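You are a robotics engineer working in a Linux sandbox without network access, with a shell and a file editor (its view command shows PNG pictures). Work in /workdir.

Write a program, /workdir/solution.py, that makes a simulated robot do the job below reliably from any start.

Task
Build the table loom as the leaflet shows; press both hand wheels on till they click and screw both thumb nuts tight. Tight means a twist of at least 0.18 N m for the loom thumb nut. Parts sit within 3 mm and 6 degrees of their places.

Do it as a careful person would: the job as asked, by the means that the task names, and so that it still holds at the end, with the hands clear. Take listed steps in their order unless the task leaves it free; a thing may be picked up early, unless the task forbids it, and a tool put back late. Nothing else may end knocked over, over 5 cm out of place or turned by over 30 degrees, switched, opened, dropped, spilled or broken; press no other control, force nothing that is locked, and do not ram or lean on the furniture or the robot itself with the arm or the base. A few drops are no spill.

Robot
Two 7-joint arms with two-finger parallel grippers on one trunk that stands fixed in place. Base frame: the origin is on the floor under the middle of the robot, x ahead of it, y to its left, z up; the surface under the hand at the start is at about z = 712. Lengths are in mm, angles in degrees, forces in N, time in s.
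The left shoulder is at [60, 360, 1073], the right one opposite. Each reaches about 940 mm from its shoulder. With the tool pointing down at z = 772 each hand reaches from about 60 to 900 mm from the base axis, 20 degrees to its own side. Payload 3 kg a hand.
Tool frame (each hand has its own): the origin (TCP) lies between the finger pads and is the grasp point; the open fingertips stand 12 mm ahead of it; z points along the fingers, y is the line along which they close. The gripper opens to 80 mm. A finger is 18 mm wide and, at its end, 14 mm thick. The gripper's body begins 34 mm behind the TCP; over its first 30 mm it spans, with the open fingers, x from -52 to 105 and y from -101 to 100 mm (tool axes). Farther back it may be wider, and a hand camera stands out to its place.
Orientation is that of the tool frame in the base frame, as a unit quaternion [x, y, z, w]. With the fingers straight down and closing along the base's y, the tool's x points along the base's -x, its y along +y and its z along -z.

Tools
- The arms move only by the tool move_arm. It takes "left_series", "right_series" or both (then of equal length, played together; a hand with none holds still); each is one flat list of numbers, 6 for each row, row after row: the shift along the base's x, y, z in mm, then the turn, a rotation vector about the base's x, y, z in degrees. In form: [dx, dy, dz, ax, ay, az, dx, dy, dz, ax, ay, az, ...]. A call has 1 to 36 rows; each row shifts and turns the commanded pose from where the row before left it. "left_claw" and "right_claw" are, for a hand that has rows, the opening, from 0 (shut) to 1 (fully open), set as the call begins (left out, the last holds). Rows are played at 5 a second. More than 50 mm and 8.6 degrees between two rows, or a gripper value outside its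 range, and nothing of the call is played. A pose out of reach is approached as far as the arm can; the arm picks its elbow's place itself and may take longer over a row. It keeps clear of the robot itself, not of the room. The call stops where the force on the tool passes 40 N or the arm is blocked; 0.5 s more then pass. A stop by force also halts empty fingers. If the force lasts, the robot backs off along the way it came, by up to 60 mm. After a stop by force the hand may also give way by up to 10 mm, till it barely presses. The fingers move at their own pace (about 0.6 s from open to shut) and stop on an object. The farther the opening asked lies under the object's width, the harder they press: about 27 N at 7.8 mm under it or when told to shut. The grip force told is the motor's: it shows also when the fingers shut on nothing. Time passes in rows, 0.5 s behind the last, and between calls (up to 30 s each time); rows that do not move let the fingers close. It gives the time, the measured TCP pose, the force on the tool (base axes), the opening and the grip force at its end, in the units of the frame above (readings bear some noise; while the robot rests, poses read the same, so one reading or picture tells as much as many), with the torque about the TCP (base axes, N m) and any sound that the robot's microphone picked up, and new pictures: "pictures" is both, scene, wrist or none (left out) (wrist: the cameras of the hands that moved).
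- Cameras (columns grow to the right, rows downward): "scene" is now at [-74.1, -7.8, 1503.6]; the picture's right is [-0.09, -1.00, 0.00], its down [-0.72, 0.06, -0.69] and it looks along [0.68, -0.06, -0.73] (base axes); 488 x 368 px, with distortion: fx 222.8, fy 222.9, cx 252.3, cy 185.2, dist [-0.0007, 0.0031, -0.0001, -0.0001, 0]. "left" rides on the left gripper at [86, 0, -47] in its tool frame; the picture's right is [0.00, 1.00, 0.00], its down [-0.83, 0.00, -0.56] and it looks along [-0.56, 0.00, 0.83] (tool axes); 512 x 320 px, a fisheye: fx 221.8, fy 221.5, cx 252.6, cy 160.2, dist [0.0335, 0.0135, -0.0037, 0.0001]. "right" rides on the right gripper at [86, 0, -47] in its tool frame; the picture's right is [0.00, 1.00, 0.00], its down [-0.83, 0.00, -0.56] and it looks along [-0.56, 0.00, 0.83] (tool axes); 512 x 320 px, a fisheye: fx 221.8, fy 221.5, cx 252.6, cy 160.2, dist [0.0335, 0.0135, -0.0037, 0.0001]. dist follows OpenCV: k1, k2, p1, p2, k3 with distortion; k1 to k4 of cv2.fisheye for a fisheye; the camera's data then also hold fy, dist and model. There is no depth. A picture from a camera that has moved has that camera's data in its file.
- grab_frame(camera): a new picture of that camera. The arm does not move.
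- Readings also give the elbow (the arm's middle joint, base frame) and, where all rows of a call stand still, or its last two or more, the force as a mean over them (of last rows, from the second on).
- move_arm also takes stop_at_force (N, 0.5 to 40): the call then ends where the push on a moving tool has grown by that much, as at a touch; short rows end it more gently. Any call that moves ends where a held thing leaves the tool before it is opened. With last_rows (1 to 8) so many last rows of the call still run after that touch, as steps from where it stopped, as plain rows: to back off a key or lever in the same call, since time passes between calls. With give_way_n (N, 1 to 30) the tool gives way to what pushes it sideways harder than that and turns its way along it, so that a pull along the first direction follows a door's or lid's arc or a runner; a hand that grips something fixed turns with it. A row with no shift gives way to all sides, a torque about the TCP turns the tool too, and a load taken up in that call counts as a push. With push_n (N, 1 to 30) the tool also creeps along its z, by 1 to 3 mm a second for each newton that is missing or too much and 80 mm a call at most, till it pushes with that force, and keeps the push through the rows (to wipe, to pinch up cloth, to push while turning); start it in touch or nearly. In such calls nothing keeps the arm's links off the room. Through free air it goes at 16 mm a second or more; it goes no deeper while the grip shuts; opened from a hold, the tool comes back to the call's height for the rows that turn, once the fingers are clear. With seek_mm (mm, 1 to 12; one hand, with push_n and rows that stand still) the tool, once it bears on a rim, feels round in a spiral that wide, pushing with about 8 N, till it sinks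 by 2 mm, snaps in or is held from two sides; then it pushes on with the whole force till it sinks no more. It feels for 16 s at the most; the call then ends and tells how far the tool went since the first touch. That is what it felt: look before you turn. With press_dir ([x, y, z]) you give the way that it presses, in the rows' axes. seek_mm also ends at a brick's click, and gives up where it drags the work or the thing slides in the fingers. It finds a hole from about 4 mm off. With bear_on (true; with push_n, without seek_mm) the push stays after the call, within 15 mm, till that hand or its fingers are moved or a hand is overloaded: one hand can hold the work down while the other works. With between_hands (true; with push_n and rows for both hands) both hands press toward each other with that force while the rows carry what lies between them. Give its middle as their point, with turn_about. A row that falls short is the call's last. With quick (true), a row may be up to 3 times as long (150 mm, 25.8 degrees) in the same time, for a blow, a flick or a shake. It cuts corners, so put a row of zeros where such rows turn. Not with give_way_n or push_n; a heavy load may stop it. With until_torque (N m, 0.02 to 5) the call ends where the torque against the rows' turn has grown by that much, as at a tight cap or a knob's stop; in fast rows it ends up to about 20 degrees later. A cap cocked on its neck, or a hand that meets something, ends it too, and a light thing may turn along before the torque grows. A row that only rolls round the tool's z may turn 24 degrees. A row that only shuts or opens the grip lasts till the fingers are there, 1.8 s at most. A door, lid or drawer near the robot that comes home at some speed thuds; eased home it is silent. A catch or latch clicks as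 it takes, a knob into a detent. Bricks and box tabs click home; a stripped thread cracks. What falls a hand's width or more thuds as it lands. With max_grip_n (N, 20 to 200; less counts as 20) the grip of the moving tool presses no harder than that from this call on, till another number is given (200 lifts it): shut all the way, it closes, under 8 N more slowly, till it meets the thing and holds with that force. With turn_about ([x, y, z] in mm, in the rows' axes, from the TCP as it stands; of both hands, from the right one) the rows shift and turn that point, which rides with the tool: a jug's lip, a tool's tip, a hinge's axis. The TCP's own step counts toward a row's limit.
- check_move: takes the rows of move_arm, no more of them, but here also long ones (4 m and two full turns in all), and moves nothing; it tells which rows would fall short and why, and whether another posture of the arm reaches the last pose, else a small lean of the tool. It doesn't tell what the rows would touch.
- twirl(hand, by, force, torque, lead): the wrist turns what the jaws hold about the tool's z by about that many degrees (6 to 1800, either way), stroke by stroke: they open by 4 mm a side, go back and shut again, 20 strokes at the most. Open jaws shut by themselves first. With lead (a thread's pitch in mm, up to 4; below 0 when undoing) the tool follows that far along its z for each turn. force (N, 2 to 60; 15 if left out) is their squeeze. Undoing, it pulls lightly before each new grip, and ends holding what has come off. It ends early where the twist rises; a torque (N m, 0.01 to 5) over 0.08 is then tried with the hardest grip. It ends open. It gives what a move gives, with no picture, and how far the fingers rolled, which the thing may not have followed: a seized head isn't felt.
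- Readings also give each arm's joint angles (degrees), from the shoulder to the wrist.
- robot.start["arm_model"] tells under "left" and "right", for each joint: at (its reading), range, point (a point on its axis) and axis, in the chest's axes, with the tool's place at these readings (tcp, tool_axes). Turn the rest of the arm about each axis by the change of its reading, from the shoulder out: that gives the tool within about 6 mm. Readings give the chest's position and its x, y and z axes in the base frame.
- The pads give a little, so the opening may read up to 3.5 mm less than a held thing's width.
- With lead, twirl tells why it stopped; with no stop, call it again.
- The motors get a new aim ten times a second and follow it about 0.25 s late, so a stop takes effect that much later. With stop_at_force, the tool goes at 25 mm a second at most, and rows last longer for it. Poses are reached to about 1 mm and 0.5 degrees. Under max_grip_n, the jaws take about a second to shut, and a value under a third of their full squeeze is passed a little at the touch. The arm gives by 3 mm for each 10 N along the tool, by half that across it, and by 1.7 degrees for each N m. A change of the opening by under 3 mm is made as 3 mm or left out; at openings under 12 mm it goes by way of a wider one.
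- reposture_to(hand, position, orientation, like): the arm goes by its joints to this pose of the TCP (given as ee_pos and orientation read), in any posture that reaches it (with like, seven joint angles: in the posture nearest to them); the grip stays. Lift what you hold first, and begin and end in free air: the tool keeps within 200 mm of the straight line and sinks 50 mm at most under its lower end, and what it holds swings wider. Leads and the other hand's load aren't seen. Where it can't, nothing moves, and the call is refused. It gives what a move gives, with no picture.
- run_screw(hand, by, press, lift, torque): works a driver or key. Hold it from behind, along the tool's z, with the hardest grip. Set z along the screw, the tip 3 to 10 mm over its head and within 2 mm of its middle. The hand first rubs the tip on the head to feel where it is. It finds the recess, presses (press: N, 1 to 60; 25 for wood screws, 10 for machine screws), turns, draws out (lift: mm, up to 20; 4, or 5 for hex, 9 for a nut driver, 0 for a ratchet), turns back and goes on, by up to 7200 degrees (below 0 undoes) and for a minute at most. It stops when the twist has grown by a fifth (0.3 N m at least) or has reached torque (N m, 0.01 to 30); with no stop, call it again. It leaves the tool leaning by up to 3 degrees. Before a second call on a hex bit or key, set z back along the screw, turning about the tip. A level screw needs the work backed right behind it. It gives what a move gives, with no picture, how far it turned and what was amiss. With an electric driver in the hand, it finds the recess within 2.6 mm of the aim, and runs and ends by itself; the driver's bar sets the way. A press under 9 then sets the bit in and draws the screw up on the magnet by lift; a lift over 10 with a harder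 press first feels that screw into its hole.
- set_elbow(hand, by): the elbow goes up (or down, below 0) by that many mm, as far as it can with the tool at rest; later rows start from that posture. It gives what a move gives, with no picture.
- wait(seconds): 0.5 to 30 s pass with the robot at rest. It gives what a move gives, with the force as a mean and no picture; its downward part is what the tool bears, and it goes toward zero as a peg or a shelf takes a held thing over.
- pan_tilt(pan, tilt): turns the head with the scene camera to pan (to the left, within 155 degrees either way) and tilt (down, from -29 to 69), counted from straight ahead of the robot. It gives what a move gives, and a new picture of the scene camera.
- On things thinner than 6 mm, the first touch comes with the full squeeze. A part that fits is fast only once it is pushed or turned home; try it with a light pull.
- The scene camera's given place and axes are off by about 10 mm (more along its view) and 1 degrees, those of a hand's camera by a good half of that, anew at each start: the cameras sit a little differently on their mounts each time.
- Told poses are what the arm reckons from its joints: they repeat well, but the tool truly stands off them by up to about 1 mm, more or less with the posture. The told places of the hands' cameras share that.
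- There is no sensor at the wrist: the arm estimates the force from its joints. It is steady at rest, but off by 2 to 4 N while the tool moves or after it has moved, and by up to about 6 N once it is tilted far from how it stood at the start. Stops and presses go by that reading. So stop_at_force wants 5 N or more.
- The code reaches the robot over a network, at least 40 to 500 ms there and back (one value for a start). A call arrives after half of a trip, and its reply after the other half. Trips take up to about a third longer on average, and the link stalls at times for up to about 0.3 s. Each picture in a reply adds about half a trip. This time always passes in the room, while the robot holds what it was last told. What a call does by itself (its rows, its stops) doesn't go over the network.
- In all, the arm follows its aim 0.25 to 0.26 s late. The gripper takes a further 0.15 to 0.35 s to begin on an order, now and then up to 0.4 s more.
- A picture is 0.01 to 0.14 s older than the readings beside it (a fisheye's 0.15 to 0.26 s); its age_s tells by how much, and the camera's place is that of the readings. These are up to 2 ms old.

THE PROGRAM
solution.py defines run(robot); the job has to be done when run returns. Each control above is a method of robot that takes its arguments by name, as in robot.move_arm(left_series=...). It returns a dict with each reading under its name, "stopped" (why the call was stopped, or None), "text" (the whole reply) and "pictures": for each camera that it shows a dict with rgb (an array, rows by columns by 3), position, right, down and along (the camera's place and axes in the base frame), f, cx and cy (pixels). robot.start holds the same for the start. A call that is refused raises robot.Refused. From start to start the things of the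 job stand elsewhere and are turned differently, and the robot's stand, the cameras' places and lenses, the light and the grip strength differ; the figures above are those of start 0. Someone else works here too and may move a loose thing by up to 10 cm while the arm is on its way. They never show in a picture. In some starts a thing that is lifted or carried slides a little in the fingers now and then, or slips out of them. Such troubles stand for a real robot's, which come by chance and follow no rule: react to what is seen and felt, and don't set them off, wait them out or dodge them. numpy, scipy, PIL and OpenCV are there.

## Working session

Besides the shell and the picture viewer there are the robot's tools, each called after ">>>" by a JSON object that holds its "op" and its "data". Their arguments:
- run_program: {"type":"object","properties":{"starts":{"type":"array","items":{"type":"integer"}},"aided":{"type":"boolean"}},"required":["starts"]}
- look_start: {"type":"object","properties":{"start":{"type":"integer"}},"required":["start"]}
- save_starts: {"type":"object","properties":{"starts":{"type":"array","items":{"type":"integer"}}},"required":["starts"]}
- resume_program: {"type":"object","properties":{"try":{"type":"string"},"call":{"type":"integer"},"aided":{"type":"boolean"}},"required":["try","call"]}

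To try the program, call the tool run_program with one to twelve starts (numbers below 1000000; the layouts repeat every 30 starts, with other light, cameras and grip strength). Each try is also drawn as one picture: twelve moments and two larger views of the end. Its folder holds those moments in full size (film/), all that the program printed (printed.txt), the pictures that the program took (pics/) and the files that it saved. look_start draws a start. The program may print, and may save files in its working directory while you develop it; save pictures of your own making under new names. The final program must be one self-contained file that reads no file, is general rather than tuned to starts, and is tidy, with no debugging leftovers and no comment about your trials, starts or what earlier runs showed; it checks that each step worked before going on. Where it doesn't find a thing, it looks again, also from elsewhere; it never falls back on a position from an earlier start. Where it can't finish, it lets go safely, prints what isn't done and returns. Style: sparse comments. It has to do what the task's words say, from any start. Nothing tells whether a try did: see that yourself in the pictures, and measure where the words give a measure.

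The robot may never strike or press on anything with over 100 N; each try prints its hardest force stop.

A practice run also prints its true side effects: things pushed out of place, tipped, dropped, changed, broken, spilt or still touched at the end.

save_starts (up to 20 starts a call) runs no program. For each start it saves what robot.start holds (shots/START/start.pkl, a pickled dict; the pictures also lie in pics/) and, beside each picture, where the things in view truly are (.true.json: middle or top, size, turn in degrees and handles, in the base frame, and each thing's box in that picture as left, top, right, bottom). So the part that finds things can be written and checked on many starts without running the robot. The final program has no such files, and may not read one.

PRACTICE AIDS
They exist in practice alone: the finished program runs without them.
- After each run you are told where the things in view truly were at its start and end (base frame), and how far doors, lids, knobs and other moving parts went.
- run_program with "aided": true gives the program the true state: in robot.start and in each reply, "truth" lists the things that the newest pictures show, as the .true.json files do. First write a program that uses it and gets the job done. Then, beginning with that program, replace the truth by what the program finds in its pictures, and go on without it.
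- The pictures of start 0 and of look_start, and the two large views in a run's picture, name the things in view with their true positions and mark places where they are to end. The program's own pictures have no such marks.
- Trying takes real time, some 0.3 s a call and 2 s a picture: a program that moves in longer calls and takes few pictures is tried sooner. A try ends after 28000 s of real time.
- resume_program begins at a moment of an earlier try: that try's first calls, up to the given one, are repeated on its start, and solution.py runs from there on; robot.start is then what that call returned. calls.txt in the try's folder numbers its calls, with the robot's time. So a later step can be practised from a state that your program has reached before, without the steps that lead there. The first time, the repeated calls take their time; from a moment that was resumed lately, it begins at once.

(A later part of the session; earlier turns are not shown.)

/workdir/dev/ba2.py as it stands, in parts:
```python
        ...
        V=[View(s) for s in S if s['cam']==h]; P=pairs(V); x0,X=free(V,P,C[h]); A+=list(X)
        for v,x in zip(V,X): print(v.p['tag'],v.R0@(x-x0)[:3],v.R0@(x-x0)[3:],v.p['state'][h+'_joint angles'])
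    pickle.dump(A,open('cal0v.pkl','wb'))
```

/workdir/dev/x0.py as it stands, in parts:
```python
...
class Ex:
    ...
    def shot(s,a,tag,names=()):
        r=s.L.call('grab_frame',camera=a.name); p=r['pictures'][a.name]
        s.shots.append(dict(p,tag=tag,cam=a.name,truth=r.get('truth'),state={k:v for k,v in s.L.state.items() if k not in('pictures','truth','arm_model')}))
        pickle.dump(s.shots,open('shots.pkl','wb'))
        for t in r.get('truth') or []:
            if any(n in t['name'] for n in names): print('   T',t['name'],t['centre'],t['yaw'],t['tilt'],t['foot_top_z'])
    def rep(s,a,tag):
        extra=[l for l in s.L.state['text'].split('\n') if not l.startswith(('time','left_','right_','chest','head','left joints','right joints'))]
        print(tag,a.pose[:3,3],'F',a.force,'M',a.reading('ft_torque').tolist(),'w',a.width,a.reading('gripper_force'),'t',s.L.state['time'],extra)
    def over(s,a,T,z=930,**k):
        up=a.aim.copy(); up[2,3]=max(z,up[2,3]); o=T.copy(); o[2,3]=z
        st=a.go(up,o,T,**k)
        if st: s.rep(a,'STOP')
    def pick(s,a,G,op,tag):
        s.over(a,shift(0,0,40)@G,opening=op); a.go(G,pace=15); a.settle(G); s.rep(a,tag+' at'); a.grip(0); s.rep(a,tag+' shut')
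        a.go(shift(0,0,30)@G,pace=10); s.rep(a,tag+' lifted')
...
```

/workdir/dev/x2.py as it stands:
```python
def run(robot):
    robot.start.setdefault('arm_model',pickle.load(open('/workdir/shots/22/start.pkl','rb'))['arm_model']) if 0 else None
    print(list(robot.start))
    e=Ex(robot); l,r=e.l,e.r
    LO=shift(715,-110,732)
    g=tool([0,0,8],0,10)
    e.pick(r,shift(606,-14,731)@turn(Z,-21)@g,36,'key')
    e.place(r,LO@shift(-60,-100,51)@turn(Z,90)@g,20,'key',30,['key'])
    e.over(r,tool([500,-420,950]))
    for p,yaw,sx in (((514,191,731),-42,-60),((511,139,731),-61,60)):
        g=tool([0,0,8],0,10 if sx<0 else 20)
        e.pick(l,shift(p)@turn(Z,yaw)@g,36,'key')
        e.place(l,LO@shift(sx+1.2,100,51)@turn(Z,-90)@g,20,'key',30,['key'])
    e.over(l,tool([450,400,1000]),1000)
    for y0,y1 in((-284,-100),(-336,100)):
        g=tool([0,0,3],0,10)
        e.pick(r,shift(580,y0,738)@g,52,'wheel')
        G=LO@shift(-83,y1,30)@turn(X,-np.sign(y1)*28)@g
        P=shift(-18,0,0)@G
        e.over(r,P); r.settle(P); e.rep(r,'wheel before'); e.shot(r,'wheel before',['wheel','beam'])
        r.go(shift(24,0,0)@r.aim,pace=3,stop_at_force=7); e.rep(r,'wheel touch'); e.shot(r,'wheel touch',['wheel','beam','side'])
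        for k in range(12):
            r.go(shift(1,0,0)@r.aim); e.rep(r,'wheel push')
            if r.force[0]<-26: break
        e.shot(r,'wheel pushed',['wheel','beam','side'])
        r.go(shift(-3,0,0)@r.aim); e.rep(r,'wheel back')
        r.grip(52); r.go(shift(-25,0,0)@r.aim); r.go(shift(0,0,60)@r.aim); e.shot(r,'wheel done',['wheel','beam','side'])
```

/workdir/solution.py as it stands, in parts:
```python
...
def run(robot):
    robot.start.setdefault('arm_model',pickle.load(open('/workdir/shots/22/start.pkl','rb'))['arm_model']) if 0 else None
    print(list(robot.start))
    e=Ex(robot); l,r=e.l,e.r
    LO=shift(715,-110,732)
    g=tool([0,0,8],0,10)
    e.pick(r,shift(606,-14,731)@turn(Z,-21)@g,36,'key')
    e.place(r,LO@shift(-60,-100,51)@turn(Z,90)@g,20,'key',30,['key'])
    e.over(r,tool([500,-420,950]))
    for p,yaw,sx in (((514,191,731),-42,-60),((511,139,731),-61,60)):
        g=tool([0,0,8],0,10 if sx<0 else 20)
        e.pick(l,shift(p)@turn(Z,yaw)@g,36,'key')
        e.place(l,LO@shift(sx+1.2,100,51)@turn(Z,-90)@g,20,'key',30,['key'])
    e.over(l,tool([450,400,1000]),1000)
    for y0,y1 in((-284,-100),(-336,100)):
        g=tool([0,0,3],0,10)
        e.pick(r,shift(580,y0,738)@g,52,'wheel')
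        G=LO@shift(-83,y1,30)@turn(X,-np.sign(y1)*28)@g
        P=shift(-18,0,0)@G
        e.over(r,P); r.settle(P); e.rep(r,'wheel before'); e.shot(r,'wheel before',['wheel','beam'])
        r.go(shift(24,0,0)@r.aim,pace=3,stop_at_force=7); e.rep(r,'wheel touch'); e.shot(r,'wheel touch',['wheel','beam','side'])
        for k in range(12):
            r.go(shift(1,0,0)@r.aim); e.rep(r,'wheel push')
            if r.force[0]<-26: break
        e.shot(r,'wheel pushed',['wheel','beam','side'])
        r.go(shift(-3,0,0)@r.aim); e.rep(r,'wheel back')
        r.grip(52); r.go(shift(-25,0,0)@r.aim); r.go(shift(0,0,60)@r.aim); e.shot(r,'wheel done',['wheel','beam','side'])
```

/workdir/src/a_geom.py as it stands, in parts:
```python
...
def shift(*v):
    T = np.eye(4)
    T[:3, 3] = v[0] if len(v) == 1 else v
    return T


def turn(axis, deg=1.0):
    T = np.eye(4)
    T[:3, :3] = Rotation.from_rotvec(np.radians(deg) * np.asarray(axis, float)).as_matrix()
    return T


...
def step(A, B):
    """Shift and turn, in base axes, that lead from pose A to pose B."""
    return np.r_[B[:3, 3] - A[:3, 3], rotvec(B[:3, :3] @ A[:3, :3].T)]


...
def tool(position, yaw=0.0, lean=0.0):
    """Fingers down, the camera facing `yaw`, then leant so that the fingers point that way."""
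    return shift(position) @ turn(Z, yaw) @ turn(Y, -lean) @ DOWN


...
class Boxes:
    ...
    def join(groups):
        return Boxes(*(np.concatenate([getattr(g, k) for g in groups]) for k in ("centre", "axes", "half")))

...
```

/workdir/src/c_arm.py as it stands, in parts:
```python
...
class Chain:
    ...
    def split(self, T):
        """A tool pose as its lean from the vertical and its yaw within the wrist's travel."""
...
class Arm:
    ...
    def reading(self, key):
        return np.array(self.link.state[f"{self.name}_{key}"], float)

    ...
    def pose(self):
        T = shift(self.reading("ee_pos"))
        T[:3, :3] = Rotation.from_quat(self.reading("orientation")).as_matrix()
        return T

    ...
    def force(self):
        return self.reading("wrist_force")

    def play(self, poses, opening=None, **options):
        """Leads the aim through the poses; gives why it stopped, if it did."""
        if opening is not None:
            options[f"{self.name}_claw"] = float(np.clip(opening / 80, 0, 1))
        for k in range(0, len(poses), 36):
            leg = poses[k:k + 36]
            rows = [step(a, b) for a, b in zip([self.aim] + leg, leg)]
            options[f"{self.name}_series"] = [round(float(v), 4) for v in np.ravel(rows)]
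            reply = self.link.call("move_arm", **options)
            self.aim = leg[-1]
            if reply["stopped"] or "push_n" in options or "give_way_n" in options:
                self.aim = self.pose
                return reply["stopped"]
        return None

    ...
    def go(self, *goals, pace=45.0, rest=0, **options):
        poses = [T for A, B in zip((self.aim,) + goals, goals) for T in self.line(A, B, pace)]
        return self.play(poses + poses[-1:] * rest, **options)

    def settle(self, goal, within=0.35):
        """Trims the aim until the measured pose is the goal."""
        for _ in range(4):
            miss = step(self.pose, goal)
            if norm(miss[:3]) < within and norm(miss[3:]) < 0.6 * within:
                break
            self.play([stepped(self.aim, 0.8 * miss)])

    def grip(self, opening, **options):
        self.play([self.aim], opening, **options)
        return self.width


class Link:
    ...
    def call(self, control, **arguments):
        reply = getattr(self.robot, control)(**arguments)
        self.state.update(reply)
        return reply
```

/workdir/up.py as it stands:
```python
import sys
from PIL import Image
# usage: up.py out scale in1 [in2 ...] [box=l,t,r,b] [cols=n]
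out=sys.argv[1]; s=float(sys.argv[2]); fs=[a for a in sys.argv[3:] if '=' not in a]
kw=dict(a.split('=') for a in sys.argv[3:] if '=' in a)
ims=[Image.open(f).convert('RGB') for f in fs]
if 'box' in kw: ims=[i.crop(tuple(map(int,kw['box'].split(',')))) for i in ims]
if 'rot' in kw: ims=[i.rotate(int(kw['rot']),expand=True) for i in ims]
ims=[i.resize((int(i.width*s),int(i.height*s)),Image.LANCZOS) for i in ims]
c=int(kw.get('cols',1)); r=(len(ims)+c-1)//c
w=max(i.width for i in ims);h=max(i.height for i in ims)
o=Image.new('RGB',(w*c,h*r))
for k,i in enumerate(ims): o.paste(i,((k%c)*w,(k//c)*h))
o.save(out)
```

View /workdir/tmp/a.png

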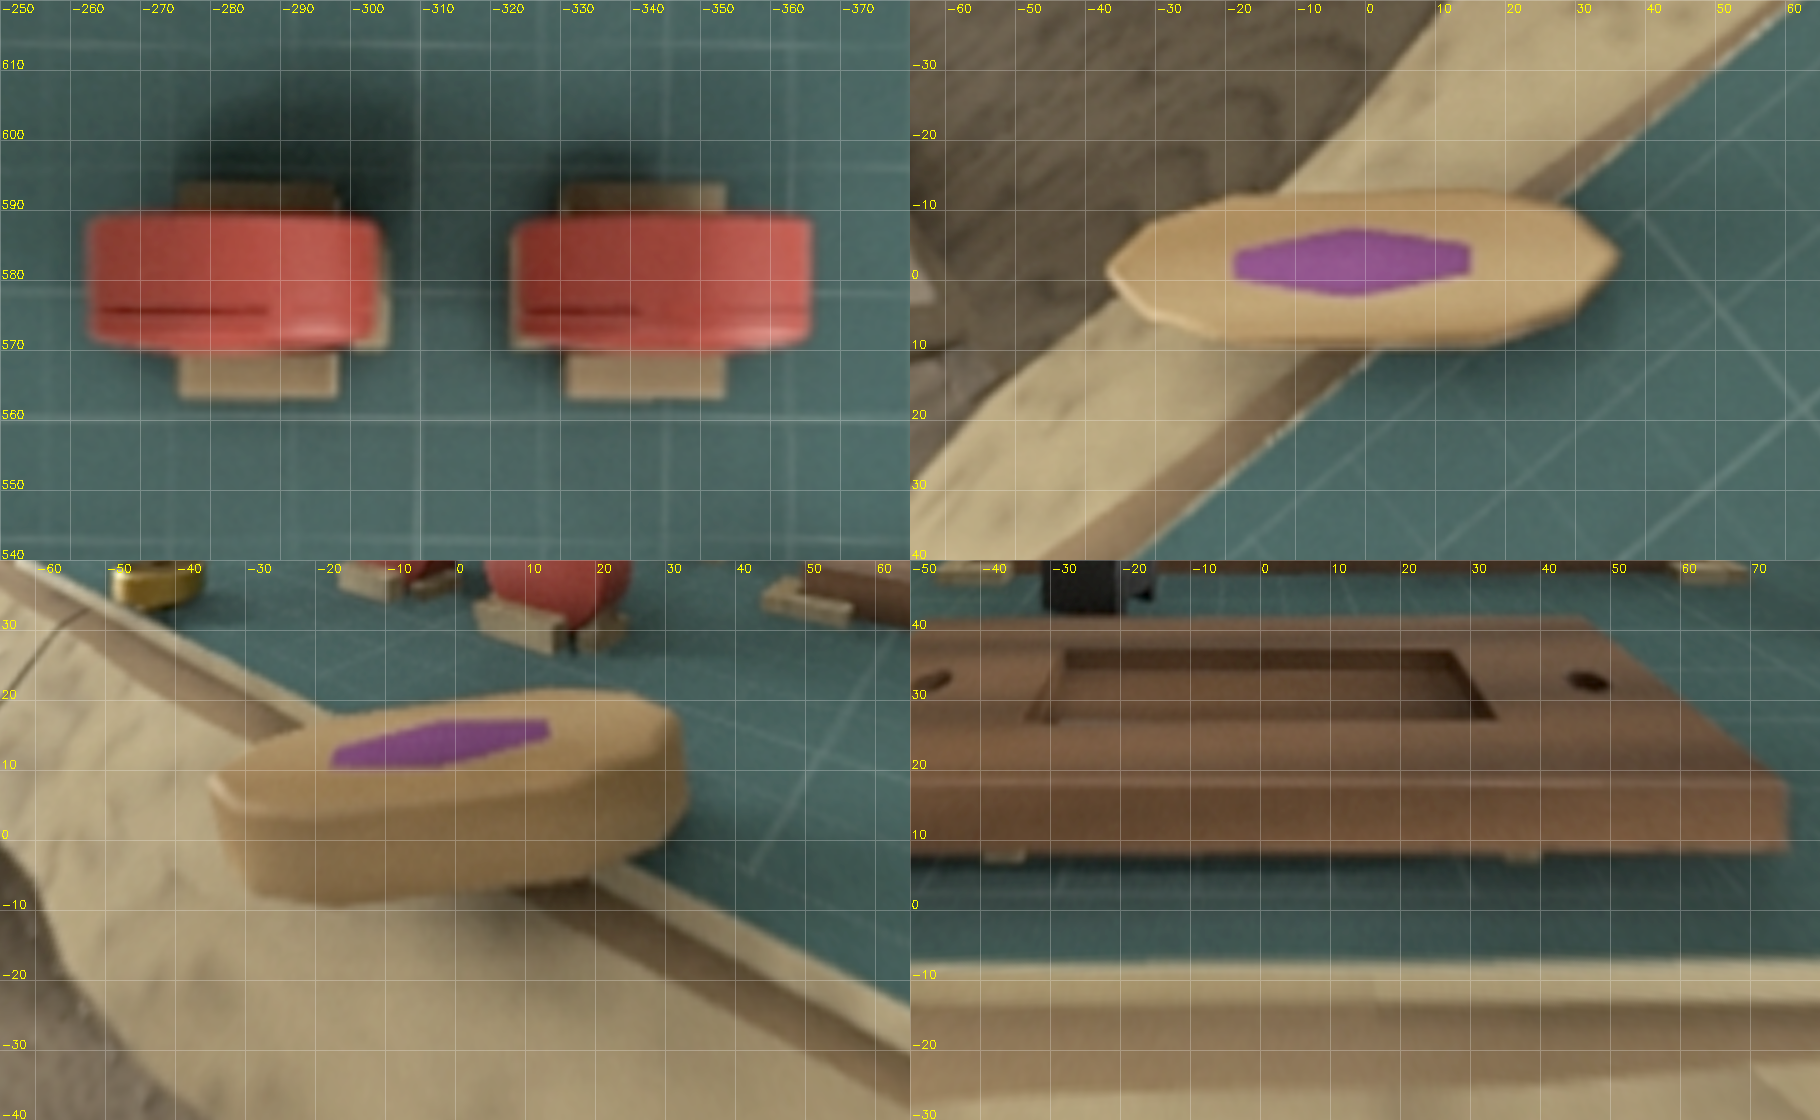

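```bash
cd /workdir; python3 - <<'E'
import pickle
d=pickle.load(open('shots/22/start.pkl','rb'))
open('dev/am.py','w').write('AM='+repr(d['arm_model'])+'\n')
s=open('dev/x2.py').read().split('\n'); s[1]="    robot.start.setdefault('arm_model',AM)"; del s[2]
s='\n'.join(s).replace('-336','-344').replace("@g,52,'wheel'","@g,46,'wheel'")
open('dev/x2.py','w').write(s)
E
cat src/a_geom.py src/c_arm.py dev/am.py dev/x0.py dev/x2.py > solution.py
```

```text
(no output)
```

>>> {"op": "resume_program", "data": {"try": "007_start22", "call": 70, "aided": true}}

```text
start 22: the program ran to its end; ended at 279 s after 122 calls; force stops 0; side effects: none; picture: runs/008_start22/film.png
truly, at the start (base frame, mm): loom side middle [665.0, 235.0, 784.0], turned 0.0 degrees; loom side middle [665.0, 175.0, 784.0], turned 0.0 degrees; loom beam middle [727.0, -285.0, 731.0], turned -90.0 degrees; loom rod middle [735.0, -405.0, 726.0], turned -90.0 degrees; blue heddle middle [740.0, 115.0, 757.0], turned -90.0 degrees; loom beam middle [727.0, -345.0, 731.0], turned -90.0 degrees; loom rod middle [735.0, -455.0, 726.0], turned -90.0 degrees; yellow heddle middle [740.0, 60.0, 757.0], turned -90.0 degrees; bearing key middle [514.0, 191.0, 731.0], turned 138.0 degrees; bearing key middle [511.0, 139.0, 731.0], turned -61.0 degrees; bearing key middle [606.0, -14.0, 731.0], turned -21.0 degrees; bearing key middle [630.0, 95.0, 731.0], turned -146.0 degrees; loom top bar middle [543.0, -80.0, 731.0], turned 0.0 degrees; loom shuttle middle [575.0, -210.0, 726.0], turned -90.0 degrees; loom hand wheel middle [580.0, -284.0, 738.0], turned -90.0 degrees; loom thumb nut middle [523.0, -458.0, 724.0], turned 155.0 degrees
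truly, at the end (base frame, mm): loom side middle [661.0, -109.0, 788.0], turned -90.0 degrees; loom side middle [800.0, -110.0, 790.0], turned 90.0 degrees; loom beam middle [719.0, -9.0, 765.0], turned -91.0 degrees; loom rod middle [739.0, -404.0, 726.0], turned -90.0 degrees; blue heddle middle [744.0, 115.0, 757.0], turned -90.0 degrees; loom beam middle [717.0, -209.0, 764.0], turned -91.0 degrees; loom rod middle [739.0, -454.0, 726.0], turned -90.0 degrees; yellow heddle middle [744.0, 60.0, 757.0], turned -90.0 degrees; bearing key middle [660.0, -9.0, 783.0], turned 90.0 degrees; bearing key middle [834.0, -30.0, 725.0], turned -93.0 degrees; bearing key middle [660.0, -209.0, 783.0], turned 90.0 degrees; bearing key middle [634.0, 95.0, 731.0], turned -146.0 degrees; loom top bar middle [546.0, -80.0, 731.0], turned 0.0 degrees; loom shuttle middle [579.0, -210.0, 726.0], turned -90.0 degrees; loom hand wheel middle [642.0, -209.0, 761.0], turned -90.0 degrees; loom thumb nut middle [526.0, -458.0, 724.0], turned 155.0 degrees
t 257.4 []
   T loom beam [714.0, -10.0, 763.0] -90.0 91 [746.0, 780.0]
   T loom beam [717.0, -210.0, 763.0] -90.0 91 [746.0, 780.0]
   T loom hand wheel [642.0, -210.0, 761.0] -89.0 92 [734.0, 788.0]
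wheel touch [637.3  -7.7 764.6] F [-3.3  1.2  2.1] M [-0.14, 0.11, 0.12] w 38.9 42.3 t 260.2 []
   T loom side [660.0, -110.0, 789.0] -89.0 1 [722.0, 855.0]
   T loom side [789.0, -110.0, 790.0] 91.0 10 [723.0, 857.0]
   T loom beam [716.0, -10.0, 764.0] -90.0 91 [747.0, 780.0]
   T loom beam [717.0, -210.0, 764.0] -90.0 91 [747.0, 780.0]
   T loom hand wheel [642.0, -210.0, 761.0] -89.0 92 [735.0, 788.0]
wheel push [637.6  -7.7 764.6] F [-3.8  1.   2.2] M [-0.13, 0.09, 0.12] w 38.9 42.4 t 261.6 []
wheel push [638.5  -7.9 764.5] F [-5.4  1.8  2. ] M [-0.21, 0.03, 0.13] w 38.9 42.1 t 262.6 []
wheel push [639.5  -7.5 764.9] F [-5.6  2.2  2.7] M [-0.25, 0.05, 0.09] w 38.9 42.6 t 263.6 []
wheel push [639.9  -7.6 764.9] F [-6.9  1.8  3.3] M [-0.19, 0.04, 0.11] w 38.9 42.8 t 264.6 []
wheel push [640.4  -7.3 764.9] F [-9.1  0.8  4.2] M [-0.14, 0.03, 0.08] w 38.9 42.5 t 265.6 ['heard: thud']
wheel push [640.8  -7.6 764.9] F [-8.9  1.4  4.1] M [-0.13, 0.05, 0.1] w 38.9 42.6 t 266.6 []
wheel push [641.4  -7.5 765.5] F [-12.3  -0.2   5.9] M [-0.16, 0.11, 0.11] w 38.9 42.5 t 267.5 []
wheel push [641.6  -7.4 765.6] F [-12.7  -0.3   5.6] M [-0.17, 0.17, 0.11] w 38.9 42.7 t 268.5 []
wheel push [642.1  -7.1 765.6] F [-14.9  -0.4   7.1] M [-0.12, 0.26, 0.11] w 38.9 42.5 t 269.5 []
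wheel push [643.1  -7.1 765.7] F [-16.3  -0.9   8.6] M [-0.17, 0.35, 0.08] w 38.9 43.1 t 270.5 []
wheel push [643.8  -6.7 765.8] F [-16.1  -2.    8.8] M [-0.09, 0.41, 0.05] w 38.9 42.5 t 271.5 []
wheel push [644.   -6.7 765.9] F [-16.4  -0.9   8.4] M [-0.07, 0.45, 0.07] w 38.9 42.5 t 272.4 []
   T loom side [670.0, -109.0, 789.0] -90.0 9 [722.0, 855.0]
   T loom side [801.0, -110.0, 789.0] 90.0 20 [725.0, 854.0]
   T loom beam [723.0, -9.0, 766.0] -91.0 92 [748.0, 783.0]
   T loom beam [722.0, -209.0, 765.0] -91.0 92 [748.0, 782.0]
   T loom hand wheel [647.0, -209.0, 763.0] -90.0 92 [736.0, 789.0]
wheel back [643.9  -6.7 765.8] F [-9.3  0.4  6.1] M [-0.05, 0.37, 0.09] w 38.9 42.7 t 273.9 []
   T loom side [661.0, -109.0, 788.0] -90.0 0 [722.0, 855.0]
   T loom side [800.0, -110.0, 790.0] 90.0 18 [725.0, 855.0]
   T loom beam [719.0, -9.0, 765.0] -91.0 92 [746.0, 783.0]
   T loom beam [717.0, -209.0, 764.0] -91.0 92 [746.0, 783.0]
   T loom hand wheel [642.0, -209.0, 761.0] -90.0 92 [734.0, 788.0]
```

```bash
cd /workdir; sed 's/: the force on the tool changed.*//' $(ls -d runs/* | tail -1)/printed.txt | grep -v "731.0\]" | head -75
```

```text
key at [606.1 -14.8 739. ] F [-1.1 -0.1  2.1] M [0.03, 0.01, -0.15] w 36.1 0.2 t 121.1 []
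key shut [606.  -14.6 739.1] F [-1.1 -0.1  2.2] M [0.02, 0.01, -0.15] w 18.4 42.9 t 122.5 []
key lifted [605.7 -14.2 768.5] F [-0.7 -0.1  0.5] M [-0.08, -0.07, -0.03] w 18.4 43.0 t 123.9 []
key over [ 655.5 -210.1  811.3] F [ 0.   0.1 -0.9] M [-0.02, -0.06, -0.18] w 18.4 42.9 t 133.6 []
   T bearing key [656.0, -210.0, 804.0] 90.0 0 [790.0, 817.0]
key down [ 655.7 -210.   790.2] F [-1.2 -0.6  0.5] M [-0.02, -0.1, -0.09] w 18.4 43.1 t 136.7 ["stopped in row 8 (right hand)
    miss [ 0.7  0.  -0.8 -0.1  0.2 -0.2]
   T bearing key [656.0, -210.0, 783.0] 90.0 0 [769.0, 796.0]
key at [514.3 191.  739.7] F [0.6 1.4 0.3] M [-0.11, 0.14, -0.09] w 35.0 0.0 t 152.2 []
key shut [514.4 191.  739.6] F [0.7 1.4 0.2] M [-0.13, 0.14, -0.1] w 18.4 43.4 t 153.6 []
key lifted [514.2 191.  768.5] F [-1.4 -0.2 -0.1] M [0.13, -0.1, -0.08] w 18.4 43.2 t 155.0 []
key over [657.1  -9.3 811.4] F [-0.8  0.6 -0.3] M [-0.06, 0.06, -0.14] w 18.4 42.5 t 162.9 []
   T bearing key [657.0, -9.0, 803.0] 90.0 0 [789.0, 816.0]
   T bearing key [656.0, -210.0, 783.0] 90.0 0 [769.0, 796.0]
key down [656.4 -10.  791.6] F [-0.5  0.3  0.9] M [0.04, 0.02, -0.05] w 18.4 43.2 t 166.0 ["stopped in row 8 (left hand)
    miss [ 0.2  0.   0.6 -0.1 -0.1  0.1]
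   T bearing key [655.0, -10.0, 783.0] 90.0 0 [769.0, 796.0]
   T bearing key [655.0, -210.0, 783.0] 90.0 0 [769.0, 796.0]
key at [510.9 139.  738.7] F [-1.3  1.  -1.1] M [0.01, 0.04, -0.18] w 36.3 0.1 t 177.5 []
key shut [510.7 138.9 739.7] F [-2.   0.2  0.3] M [0.08, 0.06, -0.16] w 18.4 43.0 t 178.8 []
key lifted [510.6 138.8 769. ] F [-0.8  0.4 -1.3] M [0.08, 0.11, -0.15] w 18.4 43.2 t 180.2 []
key over [776.1 -10.  811. ] F [-0.6  1.2 -0.7] M [-0.07, 0.14, -0.15] w 18.4 43.4 t 187.2 []
   T bearing key [655.0, -10.0, 783.0] 90.0 0 [769.0, 796.0]
   T bearing key [776.0, -10.0, 803.0] -90.0 0 [789.0, 816.0]
   T bearing key [655.0, -210.0, 783.0] 90.0 0 [769.0, 796.0]
key down [776.8 -10.4 791.3] F [-2.8  2.2  6.2] M [-0.01, 0.0, -0.06] w 18.4 43.1 t 190.1 []
    miss [ 0.6 -0.4  0.3 -0.1  0.1 -0.1]
   T bearing key [655.0, -10.0, 783.0] 90.0 0 [769.0, 796.0]
   T bearing key [776.0, -10.0, 783.0] -90.0 0 [769.0, 796.0]
   T bearing key [655.0, -210.0, 783.0] 90.0 0 [769.0, 796.0]
wheel at [ 579.9 -283.9  740.8] F [-0.3 -1.5  0.8] M [0.08, 0.03, -0.05] w 46.5 0.2 t 205.6 []
wheel shut [ 580.  -283.8  741.6] F [-0.1 -0.8  1.1] M [0.01, 0.05, -0.07] w 38.9 43.5 t 207.4 []
wheel lifted [ 579.6 -285.1  771.3] F [-0.8 -0.5  0.2] M [-0.01, -0.09, -0.17] w 38.9 42.9 t 209.0 []
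wheel before [ 613.7 -211.4  764.7] F [-1.8 -0.5  0.2] M [-0.03, -0.23, -0.28] w 38.9 42.5 t 216.4 []
   T loom beam [708.0, -10.0, 762.0] -90.0 90 [747.0, 777.0]
   T loom beam [708.0, -210.0, 762.0] -90.0 90 [747.0, 777.0]
   T loom hand wheel [614.0, -210.0, 761.0] -90.0 90 [735.0, 788.0]
wheel touch [ 637.5 -211.4  764.7] F [-4.1  0.3  1. ] M [-0.06, -0.3, -0.26] w 38.9 43.0 t 219.2 []
   T loom side [655.0, -110.0, 788.0] -90.0 0 [722.0, 855.0]
   T loom side [783.0, -111.0, 789.0] 90.0 7 [722.0, 856.0]
   T loom beam [711.0, -10.0, 763.0] -90.0 91 [747.0, 778.0]
   T loom beam [712.0, -210.0, 763.0] -90.0 91 [747.0, 778.0]
   T loom hand wheel [637.0, -210.0, 761.0] -90.0 90 [735.0, 788.0]
wheel push [ 637.9 -211.5  764.6] F [-6.3  0.   1.5] M [-0.06, -0.32, -0.24] w 38.9 42.5 t 220.6 []
wheel push [ 638.2 -211.8  764.8] F [-6.8 -0.2  1.9] M [-0.06, -0.33, -0.26] w 38.9 42.9 t 221.6 []
wheel push [ 639.6 -210.9  764.8] F [-8.4 -1.7  4.1] M [-0.08, -0.35, -0.26] w 38.9 42.8 t 222.6 []
wheel push [ 640.1 -211.   764.8] F [-9.3 -0.5  3. ] M [-0.09, -0.36, -0.25] w 38.9 42.6 t 223.6 []
wheel push [ 640.1 -211.   765. ] F [-10.2  -0.6   3.2] M [-0.09, -0.36, -0.25] w 38.9 42.6 t 224.6 []
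wheel push [ 640.5 -210.9  765.1] F [-12.8  -0.8   4.1] M [-0.09, -0.35, -0.27] w 38.9 42.5 t 225.6 []
wheel push [ 640.6 -210.9  765.1] F [-14.3  -0.9   6.3] M [-0.1, -0.35, -0.3] w 38.9 42.4 t 226.5 []
wheel push [ 640.6 -211.1  765.1] F [-16.6  -1.    7.1] M [-0.12, -0.31, -0.33] w 38.9 42.9 t 227.5 []
wheel push [ 641.  -211.1  765.2] F [-19.7  -2.8   8.8] M [-0.17, -0.23, -0.35] w 38.9 42.9 t 228.5 []
wheel push [ 642.7 -210.9  765.4] F [-19.4  -3.    8.7] M [-0.12, -0.17, -0.32] w 38.9 42.8 t 229.5 []
wheel push [ 642.9 -210.9  765.5] F [-18.9  -1.6   8.2] M [-0.13, -0.14, -0.32] w 38.9 43.2 t 230.5 []
wheel push [ 644.4 -210.6  765.5] F [-19.   -2.8   7.1] M [-0.05, -0.16, -0.38] w 38.9 42.4 t 231.4 []
   T loom side [663.0, -110.0, 789.0] -89.0 4 [722.0, 856.0]
   T loom side [792.0, -110.0, 789.0] 91.0 13 [723.0, 855.0]
   T loom beam [716.0, -10.0, 764.0] -90.0 91 [747.0, 780.0]
   T loom beam [719.0, -210.0, 764.0] -90.0 91 [747.0, 780.0]
   T loom hand wheel [644.0, -209.0, 762.0] -91.0 90 [736.0, 789.0]
wheel back [ 644.3 -210.6  765.5] F [-11.5  -1.2   4.3] M [0.01, -0.21, -0.33] w 38.9 43.1 t 232.9 []
   T loom side [659.0, -110.0, 788.0] -89.0 0 [722.0, 855.0]
   T loom side [788.0, -110.0, 790.0] 91.0 9 [724.0, 857.0]
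   T loom beam [714.0, -10.0, 763.0] -90.0 91 [746.0, 780.0]
   T loom beam [717.0, -210.0, 763.0] -90.0 91 [746.0, 780.0]
   T loom hand wheel [642.0, -210.0, 761.0] -89.0 92 [734.0, 788.0]
wheel at [ 579.7 -343.8  741.4] F [-1.   0.9  1.7] M [-0.22, -0.05, -0.06] w 46.0 0.0 t 246.0 []
wheel shut [ 579.5 -344.5  741.1] F [-1.5  0.8  0.4] M [-0.21, -0.1, -0.04] w 38.9 42.9 t 247.9 []
wheel lifted [ 579.7 -344.5  772.5] F [ 1.  -0.2  1.5] M [-0.07, 0.09, -0.17] w 38.9 42.9 t 249.5 []
wheel before [613.5  -8.6 764.7] F [-1.5  0.6  2.2] M [-0.16, -0.06, 0.02] w 38.9 42.7 t 257.4 []
   T loom beam [714.0, -10.0, 763.0] -90.0 91 [746.0, 780.0]
   T loom beam [717.0, -210.0, 763.0] -90.0 91 [746.0, 780.0]
   T loom hand wheel [642.0, -210.0, 761.0] -89.0 92 [734.0, 788.0]
wheel touch [637.3  -7.7 764.6] F [-3.3  1.2  2.1] M [-0.14, 0.11, 0.12] w 38.9 42.3 t 260.2 []
   T loom side [660.0, -110.0, 789.0] -89.0 1 [722.0, 855.0]
```

```bash
cd /workdir; awk '$2>188 && $2<206' runs/008_start22/calls.txt; cat > dev/x3.py <<'E'
def run(robot):
    robot.start.setdefault('arm_model',AM)
    e=Ex(robot); l,r=e.l,e.r
    LO=shift(715,-110,732)
    for y0,y1 in((-284,-100),(-344,100)):
        g=tool([0,0,3],0,10)
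        e.pick(r,shift(580,y0,738)@g,46,'wheel')
        G=LO@shift(-83,y1,30.5)@turn(X,-np.sign(y1)*28)@g
        if y1>0: G=shift(0,1.5,0)@G
        P=shift(-16,0,0)@G
        e.over(r,P); r.settle(P); e.rep(r,'wheel before'); e.shot(r,'wheel before',['wheel','beam'])
        r.go(shift(16,0,0)@r.aim,pace=2,stop_at_force=5); e.rep(r,'wheel touch'); e.shot(r,'wheel touch',['wheel','beam','side'])
        r.grip(52); r.go(shift(-25,0,0)@r.aim); r.go(shift(0,0,60)@r.aim); e.shot(r,'wheel on',['wheel','beam','side'])
        if y1<0:
            hold,press=r,l
            H=LO@tool([20,y1,34],0,0); PP=LO@shift(-83-9-16,y1+4,38)@turn(X,-25)@tool([0,0,0],0,30)
        else:
            hold,press=l,r
            H=LO@shift(20,y1,30)@turn(X,-15)@tool([0,0,4],0,0); PP=LO@shift(-83-9-16,y1,36)@tool([0,0,0],0,25)
            e.over(r,tool([500,-200,900]))
        e.over(hold,H,opening=40); hold.settle(H); hold.grip(0); e.rep(hold,'hold')
        e.over(press,shift(-10,0,0)@PP,opening=0,z=880); e.rep(press,'press at'); print(step(press.pose,PP),press.reading('joint angles'))
        press.go(shift(20,0,0)@press.aim,pace=3,stop_at_force=5); e.rep(press,'press touch')
        e.shot(hold,'hold',['wheel','beam','side']);e.shot(press,'press')
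        for k in range(14):
            dh=float(np.clip(H[0,3]-hold.pose[0,3],-1,1))-0.3
            rr=e.L.call('move_arm',**{press.name+'_series':[1,0,0,0,0,0],hold.name+'_series':[dh,0,0,0,0,0]})
            press.aim=shift(1,0,0)@press.aim; hold.aim=shift(dh,0,0)@hold.aim
            e.rep(press,'  push'); print('        hold',hold.pose[:3,3],hold.force,hold.aim[0,3])
            if press.force[0]<-32 or 'click' in rr['text'] or rr['stopped']: break
        print({k:v for k,v in rr.items() if not k.startswith(('left','right','truth','text'))})
        e.shot(hold,'wheel pushed',['wheel','beam','side'])
        a,b=(press.pose-press.aim)[0,3],(hold.pose-hold.aim)[0,3]
        e.L.call('move_arm',**{press.name+'_series':[a/3,0,0,0,0,0]*3,hold.name+'_series':[b/3,0,0,0,0,0]*3}); press.aim=press.pose; hold.aim=hold.pose
        press.go(shift(-25,0,0)@press.aim); e.rep(hold,'hold end'); hold.grip(40)
        press.go(shift(-40,0,120)@press.aim); hold.go(shift(0,0,100)@hold.aim); e.shot(hold,'wheel done',['wheel','beam','side'])
        e.over(l,tool([450,400,1000]),900)
E
cat src/a_geom.py src/c_arm.py dev/am.py dev/x0.py dev/x3.py > solution.py
```

```text
121 190.1 s move_arm
122 191.7 s move_arm
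123 193.0 s move_arm
124 193.3 s grab_frame
125 198.1 s move_arm
126 201.2 s move_arm
127 202.6 s move_arm
128 203.6 s move_arm
129 204.6 s move_arm
130 205.6 s move_arm
```

>>> {"op": "resume_program", "data": {"try": "008_start22", "call": 125, "aided": true}}

```text
start 22: the program ran to its end; ended at 335 s after 100 calls; force stops 2, the hardest at 106 N; side effects: none; picture: runs/009_start22/film.png
truly, at the start (base frame, mm): loom side middle [665.0, 235.0, 784.0], turned 0.0 degrees; loom side middle [665.0, 175.0, 784.0], turned 0.0 degrees; loom beam middle [727.0, -285.0, 731.0], turned -90.0 degrees; loom rod middle [735.0, -405.0, 726.0], turned -90.0 degrees; blue heddle middle [740.0, 115.0, 757.0], turned -90.0 degrees; loom beam middle [727.0, -345.0, 731.0], turned -90.0 degrees; loom rod middle [735.0, -455.0, 726.0], turned -90.0 degrees; yellow heddle middle [740.0, 60.0, 757.0], turned -90.0 degrees; bearing key middle [514.0, 191.0, 731.0], turned 138.0 degrees; bearing key middle [511.0, 139.0, 731.0], turned -61.0 degrees; bearing key middle [606.0, -14.0, 731.0], turned -21.0 degrees; bearing key middle [630.0, 95.0, 731.0], turned -146.0 degrees; loom top bar middle [543.0, -80.0, 731.0], turned 0.0 degrees; loom shuttle middle [575.0, -210.0, 726.0], turned -90.0 degrees; loom hand wheel middle [580.0, -284.0, 738.0], turned -90.0 degrees; loom thumb nut middle [523.0, -458.0, 724.0], turned 155.0 degrees
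truly, at the end (base frame, mm): loom side middle [655.0, -112.0, 788.0], turned -90.0 degrees; loom side middle [775.0, -112.0, 788.0], turned 90.0 degrees; loom beam middle [709.0, -12.0, 762.0], turned -90.0 degrees; loom rod middle [735.0, -405.0, 726.0], turned -90.0 degrees; blue heddle middle [740.0, 115.0, 757.0], turned -90.0 degrees; loom beam middle [709.0, -212.0, 762.0], turned -90.0 degrees; loom rod middle [735.0, -455.0, 726.0], turned -90.0 degrees; yellow heddle middle [741.0, 59.0, 757.0], turned -90.0 degrees; bearing key middle [655.0, -13.0, 783.0], turned 90.0 degrees; bearing key middle [775.0, -13.0, 783.0], turned -90.0 degrees; bearing key middle [655.0, -213.0, 783.0], turned 90.0 degrees; bearing key middle [630.0, 95.0, 731.0], turned -146.0 degrees; loom top bar middle [543.0, -80.0, 731.0], turned 0.0 degrees; loom shuttle middle [575.0, -210.0, 726.0], turned -90.0 degrees; loom hand wheel middle [632.0, -212.0, 761.0], turned -90.0 degrees; loom thumb nut middle [523.0, -458.0, 724.0], turned 155.0 degrees
0.3  1.4] M [-0.07, 0.1, -0.12] w 0.0 30.4 t 316.9 ['stops so far: 2, the hardest at 106 N']
        hold [739.6  -6.7 786. ] [ 8.7  8.3 25.6] 730.6400000000002
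  push [571.8 -74.6 886.8] F [ 0.3 -0.2  0.9] M [-0.08, -0.01, -0.09] w 0.0 30.5 t 318.0 ['stops so far: 2, the hardest at 106 N']
        hold [739.2  -6.7 786. ] [10.8  7.5 24.7] 729.3400000000003
  push [572.5 -73.7 887.1] F [0.2 0.6 1.6] M [-0.14, 0.02, -0.12] w 0.0 29.7 t 319.8 ['stops so far: 2, the hardest at 106 N']
        hold [738.5  -6.6 785.9] [10.7  7.4 24.4] 728.0400000000003
  push [573.2 -74.1 887.8] F [0.8 0.4 1.3] M [-0.1, 0.07, -0.11] w 0.0 30.5 t 320.7 ['stops so far: 2, the hardest at 106 N']
        hold [736.7  -6.6 785.9] [11.1  7.7 23.9] 726.7400000000004
  push [573.9 -74.2 887.6] F [0.1 0.4 1.1] M [-0.09, 0.01, -0.09] w 0.0 30.7 t 321.7 ['stops so far: 2, the hardest at 106 N']
        hold [736.4  -6.6 785.9] [11.9  7.7 24.1] 725.4400000000004
  push [573.8 -74.2 887.6] F [-0.7  0.1  1.6] M [-0.02, -0.05, -0.07] w 0.0 30.1 t 322.7 ['stops so far: 3, the hardest at 106 N', 'stopped in row 1 (left hand): the arm was blocked (hand on something outside); the commanded pose is now the measured one']
        hold [736.1  -6.4 786.5] [0.3 0.6 1.6] 724.1400000000004
{'stopped': 'stopped in row 1 (left hand): the arm was blocked (hand on something outside); the commanded pose is now the measured one', 'time': 322.7, 'chest position': [0.0, 0.1, 1073.0], 'chest axes': [[1.0, 0.0, 0.0], [0.0, 1.0, -0.0001], [0.0, 0.0001, 1.0]], 'head pan, tilt': [-9.2, 48.1], 'stops so far': '3, the hardest at 106 N', 'stopped in row 1 (left hand)': 'the arm was blocked (hand on something outside); the commanded pose is now the measured one', 'pictures': {}}
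   T loom side [655.0, -112.0, 788.0] -90.0 0 [722.0, 855.0]
   T loom side [775.0, -112.0, 788.0] 90.0 0 [722.0, 855.0]
   T loom beam [706.0, -13.0, 762.0] -90.0 90 [749.0, 775.0]
   T loom beam [709.0, -212.0, 762.0] -90.0 90 [747.0, 777.0]
   T loom hand wheel [632.0, -212.0, 761.0] -90.0 90 [735.0, 788.0]
hold end [747.7  -6.3 786.2] F [-1.7  0.5  1.6] M [0.0, 0.03, -0.2] w 0.0 32.8 t 325.5 ['stops so far: 3, the hardest at 106 N']
   T loom side [655.0, -112.0, 788.0] -90.0 0 [722.0, 855.0]
   T loom side [775.0, -112.0, 788.0] 90.0 0 [722.0, 855.0]
   T loom beam [709.0, -12.0, 762.0] -90.0 90 [747.0, 777.0]
   T loom beam [709.0, -212.0, 762.0] -90.0 90 [747.0, 777.0]
   T loom hand wheel [632.0, -212.0, 761.0] -90.0 90 [735.0, 788.0]
```

```bash
cd /workdir; sed 's/: the force on the tool changed.*//; s/ M \[[^]]*\]//' $(ls -d runs/* | tail -1)/printed.txt | grep -v "731.0\]" | head -58
```

```text
wheel at [ 580.1 -284.   741. ] F [-1.9 -1.   0.3] w 46.5 0.0 t 206.5 []
wheel shut [ 580.1 -283.9  740.9] F [-1.5 -0.6  0.9] w 38.9 42.5 t 208.4 []
wheel lifted [ 579.6 -284.7  771.1] F [-0.2  0.3  1.7] w 38.9 42.9 t 210.0 []
wheel before [ 616.  -211.6  765.3] F [-0.2 -1.5  0. ] w 38.9 43.2 t 217.1 []
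   T loom beam [708.0, -10.0, 762.0] -90.0 90 [747.0, 777.0]
   T loom beam [708.0, -210.0, 762.0] -90.0 90 [747.0, 777.0]
   T loom hand wheel [616.0, -210.0, 762.0] -90.0 90 [736.0, 789.0]
wheel touch [ 631.4 -211.1  765. ] F [ 0.   1.8 -0.3] w 38.9 43.0 t 219.9 []
   T loom side [655.0, -110.0, 788.0] -90.0 0 [722.0, 855.0]
   T loom side [775.0, -111.0, 788.0] 90.0 0 [722.0, 855.0]
   T loom beam [708.0, -10.0, 762.0] -90.0 90 [747.0, 777.0]
   T loom beam [709.0, -210.0, 762.0] -90.0 90 [747.0, 777.0]
   T loom hand wheel [631.0, -210.0, 762.0] -90.0 90 [736.0, 789.0]
   T loom side [655.0, -110.0, 788.0] -90.0 0 [722.0, 855.0]
   T loom side [775.0, -111.0, 788.0] 90.0 0 [722.0, 855.0]
   T loom beam [708.0, -10.0, 762.0] -90.0 90 [747.0, 777.0]
   T loom beam [709.0, -210.0, 762.0] -90.0 90 [747.0, 777.0]
   T loom hand wheel [632.0, -210.0, 761.0] -90.0 90 [735.0, 788.0]
hold [ 735.  -209.6  765.9] F [-0.5  0.2  0.6] w 24.2 42.8 t 232.8 []
press at [564.2 -71.3 906.6] F [-0.8  0.8 -1.5] w 0.0 29.9 t 236.6 ['left hand out of reach, approached as far as the arm can: row 13 (row 13: the arm would meet the other arm; short by 15.0 mm and 1.0 degrees)']
[  42.8 -134.7 -136.6   -6.    -6.4    1.4] [ 37.4  25.4   0.8 121.5 -21.1   3.8  63.9]
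press touch [564.2 -71.2 906.6] F [-0.4  1.1 -1.2] w 0.0 30.2 t 238.8 []
   T loom side [655.0, -110.0, 788.0] -90.0 0 [722.0, 855.0]
   T loom side [775.0, -110.0, 788.0] 90.0 0 [722.0, 855.0]
   T loom beam [708.0, -10.0, 762.0] -90.0 90 [747.0, 777.0]
   T loom beam [709.0, -210.0, 762.0] -90.0 90 [747.0, 777.0]
   T loom hand wheel [632.0, -210.0, 761.0] -90.0 90 [735.0, 788.0]
  push [564.2 -71.2 906.6] F [-0.5  1.1 -1.1] w 0.0 29.5 t 240.6 []
        hold [ 735.  -209.5  765.9] [0.1 0.3 0.9] 734.8600000000001
  push [565.3 -71.3 906.9] F [-0.6  0.5 -0.6] w 0.0 29.6 t 241.9 []
        hold [ 734.9 -210.4  766. ] [-0.5  1.8  0.9] 734.5600000000002
  push [566.2 -71.8 906.8] F [-1.3  0.3 -0.2] w 0.0 30.3 t 242.8 []
        hold [ 734.9 -210.3  765.9] [-0.7  1.3  1. ] 734.3600000000002
  push [567.1 -70.9 906.8] F [-1.  -0.2 -0.3] w 0.0 29.8 t 243.8 []
        hold [ 733.9 -209.8  765.8] [-1.9 -0.1  3.6] 734.1600000000003
  push [568.2 -70.8 906.6] F [-0.6 -0.2 -0.7] w 0.0 30.1 t 244.8 []
        hold [ 735.1 -210.   765.7] [-1.8 -0.4  1.4] 734.8600000000004
  push [569.4 -70.9 906.7] F [-0.1  0.8 -0.4] w 0.0 30.3 t 245.8 []
        hold [ 734.9 -209.7  765.7] [-0.2  0.1  1.5] 734.4600000000004
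  push [569.4 -71.  906.7] F [-0.1  0.7 -0.7] w 0.0 30.7 t 246.8 []
        hold [ 734.  -210.1  765.8] [-0.2  0.2  1.5] 734.2600000000004
  push [570.2 -71.2 906.6] F [-0.4  0.4 -0.7] w 0.0 29.6 t 247.8 []
        hold [ 735.1 -210.1  765.7] [-0.3  0.6  2.1] 734.9600000000005
  push [570.5 -70.9 906.6] F [ 0.3  0.4 -0.5] w 0.0 30.3 t 248.8 []
        hold [ 735.  -209.9  765.7] [-0.4  0.3  2.7] 734.5600000000005
  push [571.2 -71.4 906.5] F [ 0.   0.4 -0.5] w 0.0 30.0 t 249.7 []
        hold [ 734.  -210.1  766. ] [-0.6 -1.1  2.3] 734.2600000000006
  push [571.2 -71.4 906.6] F [ 0.   0.4 -0.4] w 0.0 30.3 t 250.7 []
        hold [ 734.8 -210.3  765.7] [-0.4 -1.1  2.1] 734.9600000000006
  push [572.3 -71.7 906.6] F [ 0.3 -0.1 -0.4] w 0.0 30.1 t 251.7 []
        hold [ 734.7 -210.4  765.7] [ 0.  -0.9  2.8] 734.8600000000007
  push [573.3 -70.7 906.6] F [ 0.7  0.  -0.9] w 0.0 29.8 t 252.7 []
        hold [ 734.8 -210.3  765.7] [ 0.  -1.1  2.9] 734.8600000000007
  push [574.5 -70.6 906.5] F [ 0.9  0.2 -0.8] w 0.0 30.6 t 253.7 []
        hold [ 734.7 -210.   765.7] [-0.7  0.3  1.8] 734.7600000000008
{'stopped': None, 'time': 253.7, 'chest position': [-0.1, -0.0, 1073.0], 'chest axes': [[1.0, 0.0, 0.0], [0.0, 1.0, 0.0], [0.0, 0.0, 1.0]], 'head pan, tilt': [-9.2, 48.1], 'pictures': {}}
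   T loom side [655.0, -110.0, 788.0] -90.0 0 [722.0, 855.0]
   T loom side [775.0, -110.0, 788.0] 90.0 0 [722.0, 855.0]
```

```bash
cd /workdir; grep -n "STOP\|press at" runs/009_start22/printed.txt | cut -c1-450; ls runs/009_start22/film; python3 up.py tmp/a.png 2 runs/009_start22/film/{03,04,09,10}*.png cols=2 box=60,20,460,270
```

```text
20:press at [564.2 -71.3 906.6] F [-0.8  0.8 -1.5] M [0.07, 0.11, -0.14] w 0.0 29.9 t 236.6 ['left hand out of reach, approached as far as the arm can: row 13 (row 13: the arm would meet the other arm; short by 15.0 mm and 1.0 degrees)']
86:STOP [735.7 -10.6 781.8] F [0.1 0.9 1.1] M [-0.04, 0.04, -0.11] w 40.0 0.1 t 300.1 ['stops so far: 1, the hardest at 106 N', 'stopped in row 17 (left hand): the force on the tool passed its limit at 106 N (the readings are from after the stop); the commanded pose is now the measured one']
88:press at [564.1 -75.1 887.2] F [-1.7 -0.8  2. ] M [0.01, -0.17, -0.05] w 0.0 29.8 t 309.3 ['right hand out of reach, approached as far as the arm can: row 5 (row 5: the arm would meet the other arm; short by 29.0 mm and 3.0 degrees)', 'stops so far: 2, the hardest at 106 N']
00_110s.png
01_124s.png
02_138s.png
03_147s.png
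04_163s.png
05_184s.png
06_210s.png
07_237s.png
08_266s.png
09_282s.png
10_317s.png
11_335s.png
```

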